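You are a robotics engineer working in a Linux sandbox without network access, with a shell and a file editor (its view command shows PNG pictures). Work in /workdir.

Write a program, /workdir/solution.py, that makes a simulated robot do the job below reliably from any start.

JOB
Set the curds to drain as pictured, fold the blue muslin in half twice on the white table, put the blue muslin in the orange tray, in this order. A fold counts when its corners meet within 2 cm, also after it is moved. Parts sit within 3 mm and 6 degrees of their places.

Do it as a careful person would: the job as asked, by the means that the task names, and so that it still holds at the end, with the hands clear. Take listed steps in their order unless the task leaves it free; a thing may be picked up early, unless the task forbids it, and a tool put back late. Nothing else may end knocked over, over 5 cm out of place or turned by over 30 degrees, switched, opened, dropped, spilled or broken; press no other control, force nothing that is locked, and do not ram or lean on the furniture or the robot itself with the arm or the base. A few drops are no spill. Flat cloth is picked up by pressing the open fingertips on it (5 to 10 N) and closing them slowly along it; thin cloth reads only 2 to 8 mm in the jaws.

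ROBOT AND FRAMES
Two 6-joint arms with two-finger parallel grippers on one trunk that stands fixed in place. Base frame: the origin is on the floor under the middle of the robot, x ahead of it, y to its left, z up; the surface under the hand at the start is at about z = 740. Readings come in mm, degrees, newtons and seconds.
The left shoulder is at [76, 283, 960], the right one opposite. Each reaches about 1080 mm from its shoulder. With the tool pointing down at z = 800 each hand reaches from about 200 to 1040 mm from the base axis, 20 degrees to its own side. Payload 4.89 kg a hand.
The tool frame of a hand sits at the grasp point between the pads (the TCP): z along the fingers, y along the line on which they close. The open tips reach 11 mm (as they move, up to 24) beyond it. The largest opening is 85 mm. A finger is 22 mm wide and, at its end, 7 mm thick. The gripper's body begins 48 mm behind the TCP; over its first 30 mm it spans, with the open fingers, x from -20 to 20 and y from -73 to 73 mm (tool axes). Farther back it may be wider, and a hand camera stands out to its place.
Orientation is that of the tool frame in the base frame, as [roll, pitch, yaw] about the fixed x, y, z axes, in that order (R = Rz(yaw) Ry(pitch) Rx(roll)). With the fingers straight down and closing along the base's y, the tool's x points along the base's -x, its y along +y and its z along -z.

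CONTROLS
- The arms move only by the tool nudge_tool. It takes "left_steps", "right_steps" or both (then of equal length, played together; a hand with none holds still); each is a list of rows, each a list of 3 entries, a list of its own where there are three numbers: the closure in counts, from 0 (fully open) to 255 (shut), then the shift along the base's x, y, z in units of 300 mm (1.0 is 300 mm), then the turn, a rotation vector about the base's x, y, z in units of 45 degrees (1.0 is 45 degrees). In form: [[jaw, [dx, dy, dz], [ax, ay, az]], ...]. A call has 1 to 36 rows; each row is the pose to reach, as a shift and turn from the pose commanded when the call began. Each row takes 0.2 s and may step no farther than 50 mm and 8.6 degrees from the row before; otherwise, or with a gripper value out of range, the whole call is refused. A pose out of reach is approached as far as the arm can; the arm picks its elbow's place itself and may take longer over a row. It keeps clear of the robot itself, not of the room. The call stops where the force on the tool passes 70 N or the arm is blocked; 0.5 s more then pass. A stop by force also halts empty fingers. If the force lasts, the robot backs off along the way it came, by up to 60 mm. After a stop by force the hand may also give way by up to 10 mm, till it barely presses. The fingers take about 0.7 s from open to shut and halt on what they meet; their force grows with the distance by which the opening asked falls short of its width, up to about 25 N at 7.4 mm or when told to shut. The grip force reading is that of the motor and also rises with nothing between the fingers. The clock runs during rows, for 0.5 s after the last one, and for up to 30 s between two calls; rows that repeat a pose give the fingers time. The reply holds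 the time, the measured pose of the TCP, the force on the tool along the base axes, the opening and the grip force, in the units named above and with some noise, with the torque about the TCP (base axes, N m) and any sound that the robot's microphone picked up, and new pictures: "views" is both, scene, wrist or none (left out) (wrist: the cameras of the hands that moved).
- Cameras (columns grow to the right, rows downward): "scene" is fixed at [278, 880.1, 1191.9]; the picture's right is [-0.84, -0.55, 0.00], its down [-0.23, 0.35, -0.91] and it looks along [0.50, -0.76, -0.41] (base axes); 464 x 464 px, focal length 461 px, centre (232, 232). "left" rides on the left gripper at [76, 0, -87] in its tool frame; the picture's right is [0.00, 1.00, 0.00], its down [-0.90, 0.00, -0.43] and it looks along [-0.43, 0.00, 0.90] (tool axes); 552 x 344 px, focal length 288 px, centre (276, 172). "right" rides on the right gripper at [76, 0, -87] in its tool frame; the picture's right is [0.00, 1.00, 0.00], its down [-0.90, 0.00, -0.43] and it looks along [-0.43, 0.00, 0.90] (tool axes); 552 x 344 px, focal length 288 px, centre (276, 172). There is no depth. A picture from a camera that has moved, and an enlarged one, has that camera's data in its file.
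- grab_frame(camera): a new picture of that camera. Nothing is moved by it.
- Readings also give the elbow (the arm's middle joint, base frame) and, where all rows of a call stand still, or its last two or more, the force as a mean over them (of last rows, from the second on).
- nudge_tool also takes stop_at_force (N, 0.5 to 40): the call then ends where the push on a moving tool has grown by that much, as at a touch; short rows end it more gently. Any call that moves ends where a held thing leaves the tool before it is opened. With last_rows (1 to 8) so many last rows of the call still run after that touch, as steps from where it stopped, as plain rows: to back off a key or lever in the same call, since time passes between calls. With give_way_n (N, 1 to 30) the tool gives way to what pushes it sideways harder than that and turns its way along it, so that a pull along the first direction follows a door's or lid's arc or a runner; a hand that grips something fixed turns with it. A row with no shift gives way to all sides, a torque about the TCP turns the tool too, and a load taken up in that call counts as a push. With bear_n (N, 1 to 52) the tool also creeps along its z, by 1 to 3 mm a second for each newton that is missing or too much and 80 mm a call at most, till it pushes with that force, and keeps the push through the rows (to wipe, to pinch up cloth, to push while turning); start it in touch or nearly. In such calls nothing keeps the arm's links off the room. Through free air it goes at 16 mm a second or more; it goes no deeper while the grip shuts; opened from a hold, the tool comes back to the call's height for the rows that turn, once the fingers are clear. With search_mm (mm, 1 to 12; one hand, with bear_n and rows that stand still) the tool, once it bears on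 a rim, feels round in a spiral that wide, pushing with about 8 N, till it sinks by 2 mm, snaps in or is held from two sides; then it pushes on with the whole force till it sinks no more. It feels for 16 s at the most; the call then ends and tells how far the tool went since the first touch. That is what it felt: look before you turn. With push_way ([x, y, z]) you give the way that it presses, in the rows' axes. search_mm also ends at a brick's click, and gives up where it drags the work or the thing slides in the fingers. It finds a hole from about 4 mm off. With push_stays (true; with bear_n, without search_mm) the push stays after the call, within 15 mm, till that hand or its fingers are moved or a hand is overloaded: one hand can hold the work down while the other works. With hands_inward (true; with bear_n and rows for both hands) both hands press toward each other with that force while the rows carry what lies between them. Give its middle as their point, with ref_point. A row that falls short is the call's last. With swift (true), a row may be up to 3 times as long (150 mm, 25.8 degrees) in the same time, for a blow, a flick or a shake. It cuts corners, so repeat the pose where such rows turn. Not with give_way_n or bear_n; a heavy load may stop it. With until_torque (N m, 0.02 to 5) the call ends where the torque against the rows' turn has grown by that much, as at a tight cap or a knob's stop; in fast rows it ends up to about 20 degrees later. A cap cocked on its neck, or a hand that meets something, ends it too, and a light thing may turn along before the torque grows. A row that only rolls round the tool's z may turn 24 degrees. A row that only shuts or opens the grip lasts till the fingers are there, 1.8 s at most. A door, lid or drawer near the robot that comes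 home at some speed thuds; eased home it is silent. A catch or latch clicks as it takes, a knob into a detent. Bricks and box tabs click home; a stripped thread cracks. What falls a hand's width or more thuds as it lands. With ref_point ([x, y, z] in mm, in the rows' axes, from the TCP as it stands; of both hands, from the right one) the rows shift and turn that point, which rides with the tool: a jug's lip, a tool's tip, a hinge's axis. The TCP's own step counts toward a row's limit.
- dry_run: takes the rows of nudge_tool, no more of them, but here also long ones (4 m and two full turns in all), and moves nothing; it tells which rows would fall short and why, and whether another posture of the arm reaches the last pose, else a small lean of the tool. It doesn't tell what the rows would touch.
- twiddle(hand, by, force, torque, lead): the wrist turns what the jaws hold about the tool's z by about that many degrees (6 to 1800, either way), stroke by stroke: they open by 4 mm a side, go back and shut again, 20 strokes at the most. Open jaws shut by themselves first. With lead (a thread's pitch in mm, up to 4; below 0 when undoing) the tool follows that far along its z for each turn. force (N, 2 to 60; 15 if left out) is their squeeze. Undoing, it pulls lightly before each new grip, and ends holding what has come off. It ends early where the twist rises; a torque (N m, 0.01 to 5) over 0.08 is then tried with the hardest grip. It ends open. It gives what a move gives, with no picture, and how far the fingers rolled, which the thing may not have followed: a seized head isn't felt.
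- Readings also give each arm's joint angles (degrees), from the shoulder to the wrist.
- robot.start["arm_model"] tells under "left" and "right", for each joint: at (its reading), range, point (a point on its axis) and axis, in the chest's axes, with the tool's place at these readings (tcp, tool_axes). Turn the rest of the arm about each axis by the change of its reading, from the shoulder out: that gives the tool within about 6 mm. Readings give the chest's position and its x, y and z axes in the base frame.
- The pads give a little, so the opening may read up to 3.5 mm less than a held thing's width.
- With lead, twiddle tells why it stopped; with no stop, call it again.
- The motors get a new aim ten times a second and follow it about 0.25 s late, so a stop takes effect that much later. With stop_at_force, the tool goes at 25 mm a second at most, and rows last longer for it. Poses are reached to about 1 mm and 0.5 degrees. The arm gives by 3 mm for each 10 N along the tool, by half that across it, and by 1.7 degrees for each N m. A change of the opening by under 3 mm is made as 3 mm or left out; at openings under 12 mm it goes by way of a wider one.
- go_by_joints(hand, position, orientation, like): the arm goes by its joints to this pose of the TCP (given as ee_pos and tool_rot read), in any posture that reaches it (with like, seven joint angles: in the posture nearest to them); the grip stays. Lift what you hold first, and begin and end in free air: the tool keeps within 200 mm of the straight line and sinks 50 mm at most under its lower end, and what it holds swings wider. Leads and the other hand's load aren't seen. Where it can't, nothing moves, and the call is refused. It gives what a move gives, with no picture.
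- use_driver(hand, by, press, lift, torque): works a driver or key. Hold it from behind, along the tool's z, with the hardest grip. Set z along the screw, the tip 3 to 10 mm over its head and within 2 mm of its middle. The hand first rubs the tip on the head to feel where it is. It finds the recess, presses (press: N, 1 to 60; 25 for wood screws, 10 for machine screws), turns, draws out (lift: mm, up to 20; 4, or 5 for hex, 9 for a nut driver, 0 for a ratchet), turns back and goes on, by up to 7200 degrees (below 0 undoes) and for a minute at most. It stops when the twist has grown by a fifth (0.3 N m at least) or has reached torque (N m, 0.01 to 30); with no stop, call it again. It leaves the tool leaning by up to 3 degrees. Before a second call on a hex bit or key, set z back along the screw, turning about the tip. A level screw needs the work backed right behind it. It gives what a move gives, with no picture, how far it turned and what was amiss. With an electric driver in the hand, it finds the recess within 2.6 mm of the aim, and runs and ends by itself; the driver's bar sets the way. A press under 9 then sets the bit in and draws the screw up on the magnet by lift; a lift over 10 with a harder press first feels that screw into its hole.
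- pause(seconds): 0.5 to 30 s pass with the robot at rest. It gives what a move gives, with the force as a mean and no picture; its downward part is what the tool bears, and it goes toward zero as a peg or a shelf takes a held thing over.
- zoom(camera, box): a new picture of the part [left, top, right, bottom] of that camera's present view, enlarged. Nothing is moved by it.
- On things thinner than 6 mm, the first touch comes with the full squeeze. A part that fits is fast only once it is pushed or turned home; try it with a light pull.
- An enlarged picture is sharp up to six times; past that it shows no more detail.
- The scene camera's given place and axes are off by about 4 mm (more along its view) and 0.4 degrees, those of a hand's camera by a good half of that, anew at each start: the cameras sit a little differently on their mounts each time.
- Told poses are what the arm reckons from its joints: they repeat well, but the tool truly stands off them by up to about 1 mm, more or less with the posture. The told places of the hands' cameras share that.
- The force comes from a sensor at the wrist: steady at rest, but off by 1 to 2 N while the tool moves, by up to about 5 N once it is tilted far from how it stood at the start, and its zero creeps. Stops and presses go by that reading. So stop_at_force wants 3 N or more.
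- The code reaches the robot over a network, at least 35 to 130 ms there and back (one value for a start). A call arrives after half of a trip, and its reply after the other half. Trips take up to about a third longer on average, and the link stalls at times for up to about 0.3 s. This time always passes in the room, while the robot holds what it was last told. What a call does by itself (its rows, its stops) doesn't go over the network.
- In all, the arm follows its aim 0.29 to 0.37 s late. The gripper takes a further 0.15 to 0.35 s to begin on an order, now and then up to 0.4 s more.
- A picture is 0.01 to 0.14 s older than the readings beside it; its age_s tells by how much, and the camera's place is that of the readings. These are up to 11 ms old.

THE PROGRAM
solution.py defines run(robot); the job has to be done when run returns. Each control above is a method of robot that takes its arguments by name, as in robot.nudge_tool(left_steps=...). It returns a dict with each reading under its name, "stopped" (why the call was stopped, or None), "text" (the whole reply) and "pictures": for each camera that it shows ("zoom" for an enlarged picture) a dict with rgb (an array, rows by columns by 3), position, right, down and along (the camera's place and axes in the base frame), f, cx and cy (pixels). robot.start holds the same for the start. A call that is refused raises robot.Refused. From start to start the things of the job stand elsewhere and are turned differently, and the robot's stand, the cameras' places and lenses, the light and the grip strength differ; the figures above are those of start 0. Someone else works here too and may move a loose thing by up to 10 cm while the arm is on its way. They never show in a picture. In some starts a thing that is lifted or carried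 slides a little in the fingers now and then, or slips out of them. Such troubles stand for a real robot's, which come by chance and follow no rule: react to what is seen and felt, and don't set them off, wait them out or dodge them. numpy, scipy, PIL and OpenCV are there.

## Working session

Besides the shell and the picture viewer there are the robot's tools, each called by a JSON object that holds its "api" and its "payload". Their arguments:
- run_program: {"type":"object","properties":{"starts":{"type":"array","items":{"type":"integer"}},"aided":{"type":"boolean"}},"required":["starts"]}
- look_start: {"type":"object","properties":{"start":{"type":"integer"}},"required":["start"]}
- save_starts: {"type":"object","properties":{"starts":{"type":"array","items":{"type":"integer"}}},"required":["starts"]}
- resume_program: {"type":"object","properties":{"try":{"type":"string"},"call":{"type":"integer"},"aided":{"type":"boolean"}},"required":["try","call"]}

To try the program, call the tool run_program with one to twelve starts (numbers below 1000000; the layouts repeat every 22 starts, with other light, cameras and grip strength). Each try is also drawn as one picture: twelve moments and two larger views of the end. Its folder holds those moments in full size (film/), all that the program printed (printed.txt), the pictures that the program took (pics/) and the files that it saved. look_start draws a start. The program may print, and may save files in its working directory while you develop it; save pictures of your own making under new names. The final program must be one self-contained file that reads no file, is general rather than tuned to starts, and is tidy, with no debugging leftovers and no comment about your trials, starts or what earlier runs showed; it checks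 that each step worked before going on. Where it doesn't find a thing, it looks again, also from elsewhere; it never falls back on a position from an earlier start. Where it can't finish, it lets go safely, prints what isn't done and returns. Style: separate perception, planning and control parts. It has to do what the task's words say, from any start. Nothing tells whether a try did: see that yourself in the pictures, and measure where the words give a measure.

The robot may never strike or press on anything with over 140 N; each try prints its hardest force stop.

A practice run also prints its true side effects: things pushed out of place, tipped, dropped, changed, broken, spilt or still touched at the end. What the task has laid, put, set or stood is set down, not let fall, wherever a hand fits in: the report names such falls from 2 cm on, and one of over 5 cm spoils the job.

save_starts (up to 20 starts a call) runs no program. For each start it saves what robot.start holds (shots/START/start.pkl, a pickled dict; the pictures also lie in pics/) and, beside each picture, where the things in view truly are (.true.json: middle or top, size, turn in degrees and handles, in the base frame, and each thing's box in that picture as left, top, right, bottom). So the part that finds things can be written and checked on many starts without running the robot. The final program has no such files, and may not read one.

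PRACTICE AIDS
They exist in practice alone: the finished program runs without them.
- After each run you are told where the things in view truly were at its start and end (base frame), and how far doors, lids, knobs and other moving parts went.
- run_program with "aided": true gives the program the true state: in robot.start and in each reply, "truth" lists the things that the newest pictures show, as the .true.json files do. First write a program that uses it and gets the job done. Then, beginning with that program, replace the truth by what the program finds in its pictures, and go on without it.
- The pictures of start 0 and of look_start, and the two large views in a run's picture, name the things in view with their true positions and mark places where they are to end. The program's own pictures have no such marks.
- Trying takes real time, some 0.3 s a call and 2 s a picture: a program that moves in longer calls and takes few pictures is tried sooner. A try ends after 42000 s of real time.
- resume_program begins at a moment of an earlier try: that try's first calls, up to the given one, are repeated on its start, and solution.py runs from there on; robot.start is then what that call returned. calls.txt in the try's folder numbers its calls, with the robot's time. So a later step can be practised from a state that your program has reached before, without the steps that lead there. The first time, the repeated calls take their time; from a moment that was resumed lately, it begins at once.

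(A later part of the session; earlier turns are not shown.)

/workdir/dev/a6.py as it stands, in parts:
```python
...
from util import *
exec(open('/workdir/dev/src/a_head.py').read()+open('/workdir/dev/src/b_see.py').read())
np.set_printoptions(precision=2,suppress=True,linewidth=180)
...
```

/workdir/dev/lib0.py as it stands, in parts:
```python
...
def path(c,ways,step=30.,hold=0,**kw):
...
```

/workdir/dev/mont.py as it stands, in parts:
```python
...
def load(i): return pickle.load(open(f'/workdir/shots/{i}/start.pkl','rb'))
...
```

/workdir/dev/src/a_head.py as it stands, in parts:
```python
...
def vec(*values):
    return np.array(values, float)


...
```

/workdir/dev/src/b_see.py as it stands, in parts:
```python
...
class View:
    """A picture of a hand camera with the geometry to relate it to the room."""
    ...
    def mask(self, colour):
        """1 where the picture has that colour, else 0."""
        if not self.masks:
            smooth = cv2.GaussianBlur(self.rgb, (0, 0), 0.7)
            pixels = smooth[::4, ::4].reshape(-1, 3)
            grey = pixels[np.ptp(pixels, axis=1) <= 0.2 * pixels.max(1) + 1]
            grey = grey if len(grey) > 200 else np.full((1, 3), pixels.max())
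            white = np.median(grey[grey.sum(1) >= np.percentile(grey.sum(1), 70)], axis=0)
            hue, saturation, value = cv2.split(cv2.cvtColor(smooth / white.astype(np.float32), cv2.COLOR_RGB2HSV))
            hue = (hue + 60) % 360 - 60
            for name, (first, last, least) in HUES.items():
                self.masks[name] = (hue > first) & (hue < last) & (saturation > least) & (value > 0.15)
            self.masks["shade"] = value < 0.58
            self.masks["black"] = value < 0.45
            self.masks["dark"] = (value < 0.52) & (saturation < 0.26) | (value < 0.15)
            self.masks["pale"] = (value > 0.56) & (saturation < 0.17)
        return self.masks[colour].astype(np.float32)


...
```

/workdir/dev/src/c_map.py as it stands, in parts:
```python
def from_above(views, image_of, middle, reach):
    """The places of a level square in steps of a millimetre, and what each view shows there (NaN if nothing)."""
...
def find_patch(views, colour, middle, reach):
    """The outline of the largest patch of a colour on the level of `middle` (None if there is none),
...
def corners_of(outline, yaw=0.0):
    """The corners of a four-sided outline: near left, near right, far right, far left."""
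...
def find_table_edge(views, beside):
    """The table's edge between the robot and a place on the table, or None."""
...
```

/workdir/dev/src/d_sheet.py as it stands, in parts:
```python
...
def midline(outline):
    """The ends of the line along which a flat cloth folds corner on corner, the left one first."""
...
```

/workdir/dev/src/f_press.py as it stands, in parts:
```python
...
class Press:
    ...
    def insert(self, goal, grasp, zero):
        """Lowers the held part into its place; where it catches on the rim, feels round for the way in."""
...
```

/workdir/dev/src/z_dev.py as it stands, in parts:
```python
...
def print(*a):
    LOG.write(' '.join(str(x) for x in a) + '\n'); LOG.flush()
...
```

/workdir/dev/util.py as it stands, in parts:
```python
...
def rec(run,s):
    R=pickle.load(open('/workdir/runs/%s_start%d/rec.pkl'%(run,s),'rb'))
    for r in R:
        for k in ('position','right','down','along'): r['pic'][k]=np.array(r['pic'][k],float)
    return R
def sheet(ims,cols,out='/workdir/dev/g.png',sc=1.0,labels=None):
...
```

```bash
cd /workdir && ls -d runs/01[3-6]* | tr '\n' ' '; for d in runs/016_start0 runs/016_start1 runs/016_start3; do echo == $d; head -22 $d/log.txt | cut -c1-140; done
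```

```text
runs/013_start0 runs/013_start1 runs/013_start10 runs/013_start2 runs/013_start4 runs/014_start0 runs/014_start1 runs/014_start10 runs/014_start2 runs/014_start3 runs/014_start4 runs/015_start0 runs/015_start1 runs/015_start10 runs/015_start2 runs/015_start3 runs/015_start4 runs/016_start0 runs/016_start1 runs/016_start10 runs/016_start2 runs/016_start3 runs/016_start4 == runs/016_start0
4.1 left [831.4, 21.2, 768.0] [179.8, -0.1, -90.5] F [-0.4, 0.3, 0.4] w 35.6 0.0  
4.1 right [828.3, -257.3, 768.4] [-179.8, -0.1, -90.6] F [-0.3, -0.2, -0.5] w 34.8 0.1  
   CLOTH [[681, 38, 741], [678, -265, 741], [982, -273, 741], [984, 29, 742]] 742.0 1.0 {}
5.7 left [832.0, 21.3, 763.9] [-180.0, -0.2, -90.5] F [-1.2, -0.4, 7.4] w 35.6 0.1  
5.7 right [828.6, -257.0, 764.7] [-179.9, -0.1, -90.6] F [-1.1, 0.0, 6.5] w 35.2 0.9  
   CLOTH [[681, 38, 741], [678, -265, 741], [982, -273, 741], [984, 29, 742]] 742.0 1.0 {}
9.2 left [832.3, 21.4, 765.1] [-179.6, -0.1, -90.6] F [0.2, -0.6, 6.5] w 2.0 24.8  
9.2 right [829.2, -257.1, 765.5] [-179.9, 0.1, -90.5] F [0.9, 1.3, 7.3] w 2.0 25.0  
12.2 left [831.2, 20.5, 919.4] [179.7, 0.1, -90.6] F [-0.5, 0.2, 0.2] w 2.0 24.8  
12.2 right [828.5, -255.7, 920.3] [179.9, 0.0, -90.5] F [-0.2, 0.3, -0.3] w 2.0 25.1  
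   CLOTH [[831, 37, 759], [827, -265, 762], [828, -272, 762], [838, 29, 762]] 909.0 0.08 {}
17.3 left [714.6, 26.5, 775.6] [179.8, 0.0, -90.1] F [-0.9, -0.2, 0.3] w 2.0 25.0  
17.3 right [714.0, -250.5, 776.6] [179.9, 0.0, -90.5] F [-0.2, 0.2, 0.1] w 2.0 25.0  
   CLOTH [[580, 41, 739], [587, -262, 740], [587, -267, 739], [587, 35, 739]] 766.0 0.49 {}
18.9 left [713.5, 26.0, 776.7] [179.8, 0.0, -90.1] F [-1.0, -0.2, 0.1] w 29.9 0.1  
18.9 right [713.9, -250.5, 775.4] [179.9, 0.0, -90.1] F [0.0, 0.2, -0.2] w 29.9 0.0  
   CLOTH [[580, 41, 740], [586, -262, 739], [586, -267, 738], [587, 36, 739]] 760.0 0.53 {}
21.2 left [734.0, 26.6, 902.6] [-179.6, -0.1, -89.7] F [-0.7, -0.3, -0.7] w 29.9 0.1  
21.2 right [733.8, -250.4, 903.2] [-179.6, -0.2, -89.6] F [-0.3, 0.2, -0.7] w 29.9 0.0  
   CLOTH [[581, 41, 740], [586, -262, 739], [586, -267, 738], [587, 36, 739]] 754.0 0.53 {}
24.8 left [639.8, 19.9, 931.0] [179.8, 0.1, 179.9] F [-0.2, 0.3, 0.1] w 85.1 0.1  
24.8 right [529.8, -249.8, 879.1] [-140.3, 0.1, -90.0] F [-1.2, 0.1, -2.5] w 40.7 0.0  
== runs/016_start1
4.1 left [831.5, 21.9, 767.8] [-180.0, -0.2, -90.7] F [-0.3, 0.1, -0.4] w 35.7 0.1  
4.1 right [828.8, -256.6, 767.7] [179.9, 0.0, -90.6] F [0.1, 0.0, 0.5] w 34.8 0.0  
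   CLOTH [[681, 38, 741], [678, -265, 741], [982, -273, 741], [984, 29, 742]] 742.0 1.0 {}
5.9 left [831.7, 21.8, 764.0] [-179.9, -0.2, -90.7] F [-1.8, 1.1, 8.1] w 35.7 0.9  
5.9 right [828.8, -257.0, 763.5] [180.0, 0.0, -90.6] F [-1.6, 0.2, 7.9] w 34.8 0.6  
   CLOTH [[681, 38, 741], [678, -265, 741], [982, -273, 741], [984, 29, 742]] 742.0 1.0 {}
14.8 left [831.7, 21.2, 765.0] [-179.7, -0.2, -90.8] F [-0.4, -0.6, 6.4] w 2.0 15.8  
14.8 right [829.3, -256.9, 764.9] [-179.6, -0.1, -90.6] F [-0.6, 0.1, 6.8] w 2.0 14.3  
18.0 left [831.6, 20.3, 919.5] [179.6, 0.1, -90.3] F [0.0, -0.2, -0.9] w 2.0 15.3  
18.0 right [827.7, -256.0, 920.4] [179.4, 0.0, -90.6] F [0.1, 0.4, -0.5] w 2.0 14.5  
   CLOTH [[834, 37, 759], [825, -266, 760], [826, -272, 760], [840, 30, 762]] 910.0 0.09 {}
23.2 left [714.2, 26.6, 776.1] [179.8, 0.0, -90.2] F [-0.1, -0.7, 0.0] w 2.0 16.0  
23.2 right [714.1, -250.2, 775.4] [180.0, 0.2, -90.1] F [-0.4, 0.2, -0.3] w 2.0 14.1  
   CLOTH [[580, 43, 739], [581, -260, 738], [585, -266, 734], [586, 37, 739]] 766.0 0.49 {}
25.2 left [713.9, 25.8, 776.1] [-179.8, 0.1, -89.9] F [-0.1, 0.2, -0.2] w 29.9 0.1  
25.2 right [714.7, -250.2, 776.6] [-179.9, 0.2, -90.1] F [0.0, 0.2, -0.4] w 29.9 0.1  
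   CLOTH [[580, 43, 739], [581, -260, 738], [586, -266, 734], [586, 37, 738]] 753.0 0.53 {}
27.5 left [733.4, 26.2, 903.2] [-179.7, 0.1, -89.9] F [-0.4, 0.1, -0.1] w 29.9 0.2  
27.5 right [733.1, -249.7, 903.2] [-179.7, -0.2, -90.1] F [-0.3, 0.1, -0.6] w 29.9 0.2  
   CLOTH [[580, 43, 739], [582, -260, 738], [586, -266, 734], [586, 37, 738]] 753.0 0.53 {}
31.8 left [640.4, 19.9, 930.5] [179.7, -0.1, -179.9] F [0.1, 0.8, -0.3] w 85.3 0.0  
31.8 right [530.0, -250.3, 878.8] [-140.2, -0.4, -89.9] F [0.7, 1.3, 0.0] w 41.2 0.1  
== runs/016_start3
4.1 left [831.5, 21.5, 767.7] [-179.9, 0.1, -90.6] F [0.4, -0.3, 0.2] w 34.9 0.1  
4.1 right [828.4, -257.0, 768.6] [-179.9, 0.0, -90.6] F [0.1, 0.1, -0.2] w 35.1 0.1  
   CLOTH [[681, 38, 741], [678, -265, 741], [982, -273, 741], [984, 29, 742]] 742.0 1.0 {}
5.8 left [831.8, 21.3, 764.2] [-179.9, 0.1, -90.7] F [-0.5, 0.7, 6.8] w 35.1 0.1  
5.8 right [828.6, -256.9, 763.9] [-180.0, -0.1, -90.6] F [-1.9, -0.2, 8.3] w 35.6 1.1  
   CLOTH [[681, 38, 741], [678, -265, 741], [982, -273, 741], [984, 29, 742]] 742.0 1.0 {}
15.6 left [831.7, 21.1, 765.1] [-179.7, -0.1, -90.7] F [-0.2, -1.4, 7.6] w 2.0 40.9  
15.6 right [828.6, -256.9, 764.9] [-179.8, -0.1, -90.6] F [1.2, 0.5, 6.0] w 2.0 40.3  
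18.7 left [831.1, 20.3, 919.6] [179.7, 0.3, -90.7] F [0.1, 0.3, 0.3] w 2.0 40.8  
18.7 right [828.1, -255.7, 919.4] [179.8, 0.1, -90.6] F [-0.1, 0.2, -0.4] w 2.0 41.4  
   CLOTH [[832, 38, 760], [826, -265, 759], [828, -271, 759], [839, 31, 763]] 909.0 0.09 {}
23.8 left [714.2, 26.4, 776.7] [180.0, -0.3, -89.7] F [-0.2, -0.2, 1.2] w 2.0 40.6  
23.8 right [714.6, -250.4, 776.5] [179.9, 0.2, -90.1] F [-0.6, 0.0, 0.2] w 2.0 40.6  
   CLOTH [[581, 42, 740], [582, -260, 739], [587, -267, 739], [588, 36, 740]] 766.0 0.49 {}
25.6 left [714.2, 26.3, 775.3] [-179.8, 0.1, -90.2] F [-0.5, -0.2, 0.2] w 30.0 0.0  
25.6 right [713.5, -250.0, 776.0] [-179.7, -0.1, -90.1] F [0.4, -0.2, -0.6] w 30.0 0.1  
   CLOTH [[581, 42, 740], [582, -261, 738], [587, -267, 738], [588, 36, 739]] 757.0 0.53 {}
28.7 left [733.7, 25.1, 904.0] [179.5, 0.0, -90.2] F [0.5, -0.2, -0.2] w 30.0 0.1  
28.7 right [735.2, -250.3, 902.8] [179.9, 0.2, -90.1] F [-0.3, 0.2, 0.0] w 30.0 0.0  
   CLOTH [[581, 42, 740], [583, -261, 739], [587, -267, 739], [588, 36, 740]] 753.0 0.53 {}
31.9 left [640.0, 20.6, 930.4] [-179.9, 0.1, -179.7] F [0.1, -0.5, 0.1] w 85.3 0.0  
31.9 right [528.4, -250.4, 878.6] [-140.2, -0.3, -90.0] F [-0.4, -4.0, 2.0] w 40.0 0.0  
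```

```bash
cd /workdir && for s in 0 1 2 3; do echo == $s; awk '/^FLAT/{f=1} f{print; n++} n>13{exit}' runs/020_start$s/log.txt | cut -c1-190 | grep -v KEEP | tail -11; done
```

```text
== 0
#28 38.1 left [829.6, 17.8, 767.9] [-179.9, -0.1, -91.1] F [-0.5, 0.6, -0.2] w 35.6 0.0  
#28 38.1 right [824.7, -262.3, 767.8] [180.0, 0.1, -90.9] F [0.1, 0.1, -0.2] w 34.8 0.1  
#29 39.7 left [830.0, 18.0, 763.9] [-179.9, -0.1, -91.1] F [-1.4, 0.6, 7.4] w 35.6 0.8  
#29 39.7 right [825.0, -262.2, 764.3] [-179.9, 0.1, -90.9] F [-1.4, -0.1, 7.9] w 35.2 0.9  
#30 47.8 left [830.5, 16.9, 764.9] [-179.8, -0.1, -91.2] F [-0.6, -1.1, 6.2] w 2.0 10.2  
#30 47.8 right [825.3, -260.9, 765.7] [-179.9, -0.1, -91.0] F [0.5, 0.9, 6.8] w 1.1 10.8  
   CLOTH [[697, 38, 741], [694, -265, 741], [964, -271, 741], [962, 32, 742]] 754.0 0.92
#31 50.8 left [829.0, 17.1, 920.3] [179.9, 0.0, -90.7] F [-0.5, 0.2, 0.3] w 2.0 9.6  
#31 50.8 right [824.3, -260.5, 919.2] [179.9, -0.2, -91.0] F [-0.1, -0.2, -0.5] w 0.9 11.0  
   CLOTH [[831, 35, 758], [818, -266, 762], [862, -251, 741], [833, 44, 768]] 908.0 0.13
#32 56.1 left [719.3, 14.1, 775.9] [179.9, 0.1, -90.2] F [-1.0, 0.3, 0.3] w 2.0 10.3  
== 1
#28 40.2 left [829.6, 15.8, 767.4] [-179.8, 0.2, -91.0] F [0.4, 0.1, 0.3] w 35.7 0.0  
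#28 40.2 right [824.2, -262.3, 767.7] [180.0, 0.1, -91.5] F [0.0, -0.2, 0.8] w 34.8 0.2  
#29 42.0 left [829.9, 15.8, 763.9] [179.9, 0.0, -91.0] F [-1.1, 1.4, 8.3] w 36.0 1.5  
#29 42.0 right [824.5, -262.2, 763.6] [-179.9, 0.1, -91.5] F [-1.6, -0.1, 7.0] w 35.1 0.9  
#30 51.9 left [830.2, 15.1, 765.2] [-179.7, -0.3, -91.2] F [-0.3, -1.5, 5.9] w 2.0 8.1  
#30 51.9 right [824.6, -261.7, 764.5] [-179.6, 0.3, -91.3] F [0.1, 0.9, 6.6] w 0.0 2.1  
   CLOTH [[700, 38, 741], [696, -265, 741], [968, -266, 741], [959, 36, 742]] 755.0 0.91
Trying again: the muslin is not in both hands
#31 54.7 left [828.5, 16.7, 909.6] [179.6, 0.4, -91.2] F [0.0, 0.0, -1.1] w 35.1 0.0  
#31 54.7 right [823.2, -262.6, 909.6] [179.7, -0.5, -91.3] F [-0.2, 0.1, -0.6] w 34.8 0.0  
   CLOTH [[690, 39, 741], [688, -264, 741], [976, -261, 741], [964, 41, 742]] 755.0 0.97
== 2
#28 40.6 left [829.6, 15.5, 768.0] [179.9, -0.1, -90.6] F [0.1, 0.1, 0.1] w 35.2 0.0  
#28 40.6 right [824.8, -262.7, 767.9] [180.0, -0.4, -90.8] F [0.1, 0.5, 0.0] w 34.8 0.1  
#29 42.2 left [830.1, 15.2, 764.3] [180.0, -0.1, -90.5] F [-1.5, 0.7, 6.9] w 35.2 1.0  
#29 42.2 right [825.3, -262.8, 764.1] [180.0, -0.4, -90.8] F [-1.4, -0.1, 7.5] w 34.8 0.5  
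#30 50.5 left [830.2, 14.8, 765.5] [-179.5, -0.2, -90.5] F [-0.7, -0.7, 8.1] w 2.0 13.4  
#30 50.5 right [825.7, -262.0, 765.4] [-179.8, 0.1, -90.7] F [0.3, 1.3, 7.2] w 2.0 18.1  
   CLOTH [[706, 42, 741], [690, -260, 741], [962, -276, 741], [971, 25, 742]] 754.0 0.92
#31 53.5 left [829.6, 15.7, 919.1] [179.3, -0.1, -91.1] F [0.2, -0.4, -0.2] w 2.0 12.3  
#31 53.5 right [824.4, -262.0, 920.1] [179.9, -0.3, -91.2] F [-0.1, 0.9, -0.8] w 2.0 18.7  
   CLOTH [[831, 40, 766], [818, -262, 759], [825, -268, 758], [855, 30, 776]] 907.0 0.11
#32 58.9 left [718.8, 13.1, 776.1] [180.0, 0.1, -89.6] F [-0.8, -0.6, -0.6] w 2.0 13.4  
== 3
#28 40.8 left [830.8, 16.1, 768.2] [-179.9, -0.1, -91.1] F [0.4, -0.5, 0.0] w 34.9 0.1  
#28 40.8 right [826.6, -262.5, 768.3] [179.9, 0.0, -91.4] F [-0.1, 0.4, 0.0] w 34.9 0.1  
#29 42.5 left [831.2, 16.2, 764.0] [-179.9, -0.1, -91.1] F [-1.7, 0.2, 7.8] w 35.1 0.2  
#29 42.5 right [826.5, -262.4, 763.9] [180.0, 0.0, -91.4] F [0.4, -1.0, 7.3] w 35.1 0.6  
#30 52.2 left [831.3, 16.0, 765.3] [-179.4, -0.2, -91.1] F [0.6, -1.7, 6.3] w 2.0 40.6  
#30 52.2 right [826.8, -262.1, 765.1] [-179.8, 0.2, -91.3] F [-1.2, 0.1, 7.3] w 2.0 40.7  
   CLOTH [[699, 39, 741], [694, -264, 741], [963, -272, 741], [963, 30, 742]] 755.0 0.92
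#31 55.4 left [830.5, 14.7, 919.3] [179.5, -0.1, -91.1] F [-0.2, -0.4, 0.2] w 2.0 40.8  
#31 55.4 right [824.9, -260.8, 920.1] [179.9, -0.2, -90.8] F [-0.4, 0.1, -0.4] w 2.0 41.1  
   CLOTH [[834, 37, 760], [823, -265, 760], [826, -271, 760], [839, 30, 763]] 909.0 0.09
#32 60.7 left [719.6, 12.7, 777.5] [180.0, 0.2, -89.5] F [-0.2, 0.9, -0.7] w 2.0 40.6  
```

```bash
cd /workdir && python3 - <<'E'
import json,glob
T=json.load(open(glob.glob('/workdir/shots/0/pics/*scene*.true.json')[0])); T=T if isinstance(T,list) else T['things']
print([t for t in T if 'table' in t['name']])
E
cat > dev/b6.py <<'E'
import glob,sys,json,re,time
sys.path.insert(0,'/workdir/dev'); from util import *
for f in sorted(glob.glob('/workdir/dev/src/[a-x]_*.py')): exec(open(f).read())
np.set_printoptions(precision=1,suppress=True,linewidth=200)
ims=[]
for s in range(4):
    R=[r for r in rec('020',s) if r['tag']=='flat'][:2]
    vs=[View(r['pic'],85,r['mount']['left']) for r in R]
    print(s,R[0]['mount']['left'])
    for v in vs:
        e=find_table_edge([v],vec(680,-120,740)); print('  ',v.origin,e)
        P,L=from_above([v],lambda v:v.rgb.mean(2),vec(605,-100,740),14); print('    ',np.nanmean(L[0],1)[::2].round())
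    o,ok=find_patch(vs,'blue',vec(830,-120,741),300); print('  ',(corners_of(o)[:,:2]-[[681,38],[678,-265],[982,-273],[984,29]]).ravel(),[p[:2] for p in midline(o)])
    ims+=[v.rgb.astype(np.uint8) for v in vs]
sheet(ims[:4],2)
E
python3 dev/b6.py; grep -m2 "HELD green" -B3 runs/019_start3/log.txt | grep "^#" | cut -c1-140
```

```text
[{'name': 'white table', 'top': [950.0, -70.0, 740.0], 'size': [1190.0, 690.0], 'yaw': -90.0}]
0 [ 0.8  0.1  2.3  0.1 -0.1 -0.  -1.1]
   [ 719.4   55.  1109. ] Edge(origin=array([601.,   0., 740.]), yaw=0.07085444448355821)
     [ 61.  61.  61.  62.  54. 122. 151. 153. 152. 152. 152. 152. 152. 153. 152.]
   [ 740.3  -74.9 1096.5] Edge(origin=array([601.,   0., 740.]), yaw=-5.396319320252574e-14)
     [ 58.  58.  57.  59.  52. 139. 160. 160. 161. 159. 160. 159. 159. 159. 159.]
   [ 0.8 -0.8  1.8  3.  -2.3  3.3 -0.8  0.2] [array([833.7,  29.8]), array([ 828.3, -273. ])]
1 [ 1.2  0.4  1.5  0.1 -0.3  0.1 -0.2]
   [ 720.1   55.5 1110.3] Edge(origin=array([600.,   0., 740.]), yaw=0.02374377918107118)
     [ 99.  98.  98.  97. 102. 196. 213. 214. 213. 212. 211. 211. 210. 210. 210.]
   [ 740.4  -76.1 1097.1] Edge(origin=array([601.2,   0. , 740. ]), yaw=-0.09252872552241362)
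     [ 95.  93.  91.  94.  90. 178. 216. 220. 219. 218. 217. 217. 216. 217. 217.]
   [ 0.8 -2.8  1.8  2.8 -3.6  2.2 -2.2 -2.2] [array([833.2,  28. ]), array([ 827.5, -274.1])]
2 [0.4 0.4 0.8 0.1 0.2 0.1 0.4]
   [ 719.3   55.8 1111.3] Edge(origin=array([600.9,   0. , 740. ]), yaw=0.25152176768046175)
     [ 95.  95.  94.  94.  92. 141. 205. 214. 213. 213. 213. 212. 212. 211. 210.]
   [ 738.6  -75.  1097.2] Edge(origin=array([600.3,   0. , 740. ]), yaw=0.2988042678888889)
     [ 82.  81.  80.  81.  79. 143. 201. 205. 205. 204. 203. 202. 202. 202. 202.]
   [ 1.  -3.8  3.   2.8 -3.   1.8 -1.8 -1.8] [array([833.5,  27.9]), array([ 828.4, -274.9])]
3 [-2.2  0.8 -3.2 -0.2 -0.1  0.3  0.2]
   [ 717.8   55.8 1115. ] Edge(origin=array([601.8,   0. , 740. ]), yaw=0.4258423540100759)
     [ 80.  79.  79.  79.  79.  88. 145. 177. 181. 180. 179. 178. 177. 176. 176.]
   [ 736.2  -73.8 1101.1] Edge(origin=array([600.6,   0. , 740. ]), yaw=0.4954767886264858)
     [ 70.  70.  71.  72.  70. 101. 169. 182. 180. 178. 177. 177. 177. 176. 177.]
   [ 1.8 -2.8  4.3  2.3 -2.3  2.3 -0.3 -1.3] [array([834.5,  28.1]), array([ 829.5, -274. ])]
#26 37.3 left [848.1, 181.3, 789.2] [179.9, -0.1, -179.9] F [0.1, 0.4, 0.2] w 70.4 0.1  
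#27 39.6 left [847.8, 180.7, 789.2] [179.9, 0.0, -179.9] F [0.0, 0.0, 0.2] w 56.8 40.1  
#30 46.6 left [759.7, 105.1, 826.3] [179.9, 0.0, -179.9] F [0.2, -0.3, -1.4] w 56.8 40.0  
```

View /workdir/dev/g.png

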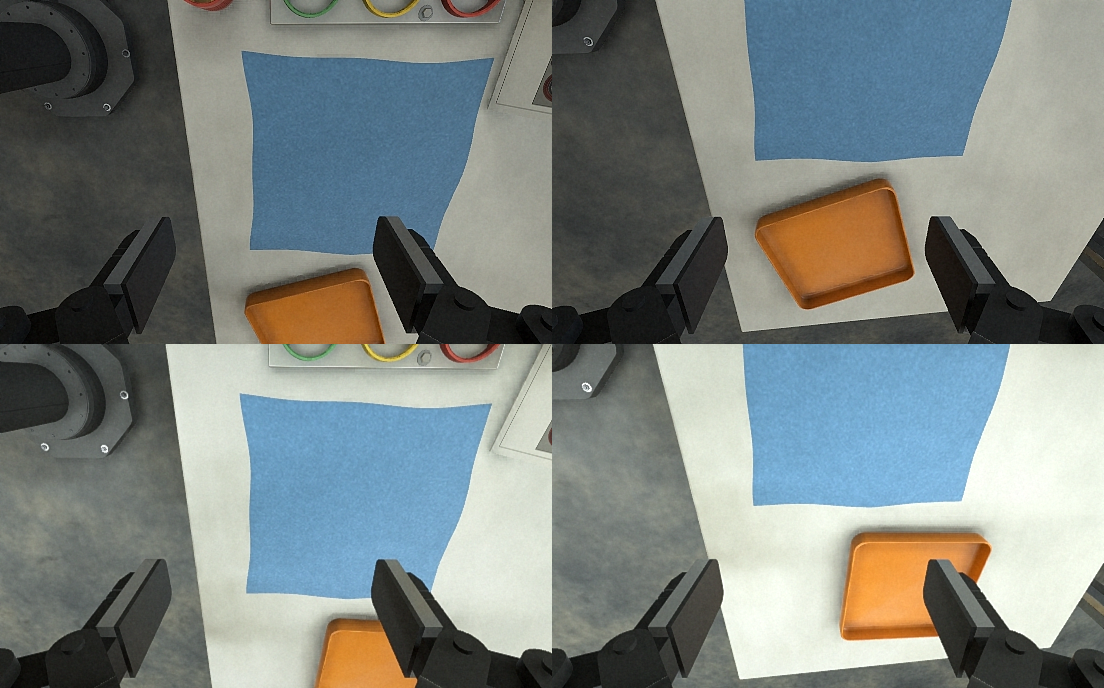

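```bash
cd /workdir && for d in runs/016_start*; do echo $d $(grep -E " w [0-5]\.[0-9] " $d/log.txt | awk '{print $1,substr($2,1,1),$(NF-1),$NF}' | awk '{k=$2$3; if(k!=p[$2]){printf "%s:%s w%s f%s | ",$1,$2,$3,$4}; p[$2]=k}' | cut -c1-200); done; for s in 0 1 2 3 4; do grep -m1 "w 5[67]\.[0-9] " runs/019_start$s/log.txt | awk '{print $(NF)}'; done; for d in runs/016_start*; do grep -E "left.* w 2.0" $d/log.txt | awk '{printf "%s:%s ",$1,$NF}'; echo; done
```

```text
runs/016_start0 9.2:l w2.0 f24.8 | 9.2:r w2.0 f25.0 | 29.4:r w2.4 f24.6 | 36.2:l w5.9 f11.5 | 42.4:r w2.0 f24.9 | 42.4:l w2.0 f24.7 | 57.7:r w5.5 f24.9 | 61.0:r w4.8 f24.4 |
runs/016_start1 14.8:l w2.0 f15.8 | 14.8:r w2.0 f14.3 | 43.9:r w1.7 f26.4 | 50.3:r w1.2 f25.5 | 65.2:r w2.9 f28.9 | 68.7:r w2.3 f29.1 | 76.9:r w2.9 f28.6 |
runs/016_start10 15.5:l w2.0 f28.9 | 15.5:r w2.0 f28.7 | 35.0:r w2.4 f28.7 | 47.8:r w2.0 f28.3 | 64.3:r w3.6 f29.1 | 67.7:r w3.2 f29.0 |
runs/016_start2 14.6:l w2.0 f28.3 | 14.6:r w2.0 f28.6 | 34.9:r w2.4 f29.5 | 41.4:l w4.4 f17.7 | 47.7:r w2.0 f28.7 | 47.7:l w2.0 f28.9 | 63.9:r w3.6 f29.0 | 67.3:r w3.2 f28.5 |
runs/016_start3 15.6:l w2.0 f40.9 | 15.6:r w2.0 f40.3 | 43.9:l w0.0 f1.7 | 45.3:r wheld ft | 45.3:l wheld ft |
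runs/016_start4 9.7:l w2.0 f30.2 | 9.7:r w2.0 f30.3 | 32.4:l w4.0 f12.3 | 60.0:r w4.0 f30.9 | 63.5:r w3.2 f30.7 | 67.2:r w2.9 f31.1 |
21.4
25.6
23.2
40.1
30.2
9.2:24.8 12.2:24.8 17.3:25.0 42.4:24.7 
14.8:15.8 18.0:15.3 23.2:16.0 39.1:15.2 50.3:14.5 
15.5:28.9 18.6:28.8 23.6:29.2 41.5:28.5 47.8:28.6 
14.6:28.3 17.6:28.9 22.7:28.3 47.7:28.9 
15.6:40.9 18.7:40.8 23.8:40.6 
9.7:30.2 12.9:30.7 18.1:30.5 
```

```bash
cd /workdir && python3 - <<'E'
p='/workdir/dev/src/b_see.py'; s=open(p).read()
s=s.replace('''            hue, saturation, value = cv2.split(cv2.cvtColor(smooth / white.astype(np.float32), cv2.COLOR_RGB2HSV))
''','''            balanced = smooth / white.astype(np.float32)
            hue, saturation, value = cv2.split(cv2.cvtColor(balanced, cv2.COLOR_RGB2HSV))
''')
s=s.replace('''            self.masks["shade"] =''','''            blueness = balanced[..., 2] - balanced[..., 0]
            fringe = ndimage.binary_dilation(self.masks["blue"], iterations=2)
            self.masks["blue"] |= fringe & (blueness > 0.45 * ndimage.maximum_filter(blueness, 7))
            self.masks["shade"] =''')
open(p,'w').write(s)
E
python3 dev/b6.py | grep array | grep -v Edge
```

```text
   [ 0.3 -0.3  1.2  2.6 -1.8  2.8 -0.8  0.2] [array([833.6,  29.9]), array([ 828.2, -273.9])]
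   [ 0.3 -2.3  1.7  1.8 -2.8  1.8 -1.4 -2.2] [array([833.4,  28.9]), array([ 827.8, -275.8])]
   [ 1.4 -3.2  2.2  1.2 -2.2  1.4 -1.2 -1.4] [array([833.8,  28. ]), array([ 828.7, -275.1])]
   [ 1.8 -2.8  4.4  1.4 -1.3  1.3 -0.2 -0.4] [array([834.6,  28.9]), array([ 830. , -275.9])]
```

```bash
cd /workdir && grep -v "^#\|^KEEP\|   T \|TUNE" runs/020_start3/log.txt | sed -n 5,19p | cut -c1-200; python3 - <<'E'
import sys; sys.path.insert(0,'/workdir/dev')
from util import *
R=[r for r in rec('020',3) if r['tag']!='flat']
sheet([cv2.resize(r['pic']['rgb'],None,fx=400/r['pic']['rgb'].shape[1],fy=400/r['pic']['rgb'].shape[1]) for r in R],4,labels=[r['tag'] for r in R])
E
```

```text
   CLOTH [[586, 34, 742], [588, -269, 741], [595, -276, 741], [593, 27, 740]] 765.0 0.5
FOLD1 True [ -15.8   32.3   -8.9 -270.8  139.4 -278.6  135.9   21.9] Box(centre=array([  60.2, -122.5,    0. ]), size=array([157.2, 314.3]), yaw=0.5321115255355835)
   CLOTH [[588, 34, 750], [589, -269, 741], [595, -275, 741], [594, 27, 746]] 754.0 0.53
   CLOTH [[588, 34, 750], [594, -265, 741], [600, -271, 741], [594, 27, 746]] 754.0 0.5
   CLOTH [[603, -269, 762], [597, -270, 741], [603, -275, 741], [609, -267, 759]] 762.0 0.26
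PEEK arc
   CLOTH [[603, -269, 763], [597, -270, 741], [603, -275, 741], [609, -267, 759]] 763.0 0.26
   CLOTH [[597, -268, 760], [596, -269, 741], [602, -275, 741], [607, -270, 760]] 761.0 0.26
   CLOTH [[591, -269, 742], [596, -269, 741], [601, -274, 741], [602, -272, 748]] 761.0 0.26
FOLD2 True [ -12.4 -132.1   -8.6 -268.   145.7 -270.9  142.9 -133.8] Box(centre=array([  66.8, -200.9,    0. ]), size=array([161. , 143.8]), yaw=0.1289394497871399)
   CLOTH [[592, -268, 750], [600, -271, 745], [604, -277, 741], [601, -274, 748]] 761.0 0.26
PEEK clamp4
   CLOTH [[592, -268, 750], [600, -271, 745], [604, -277, 741], [601, -274, 748]] 761.0 0.26
   CLOTH [[666, -198, 978], [594, -272, 741], [596, -270, 741], [664, -208, 970]] 978.0 0.17
   CLOTH [[833, -327, 980], [689, -343, 741], [691, -343, 742], [845, -327, 975]] 980.0 0.2
```

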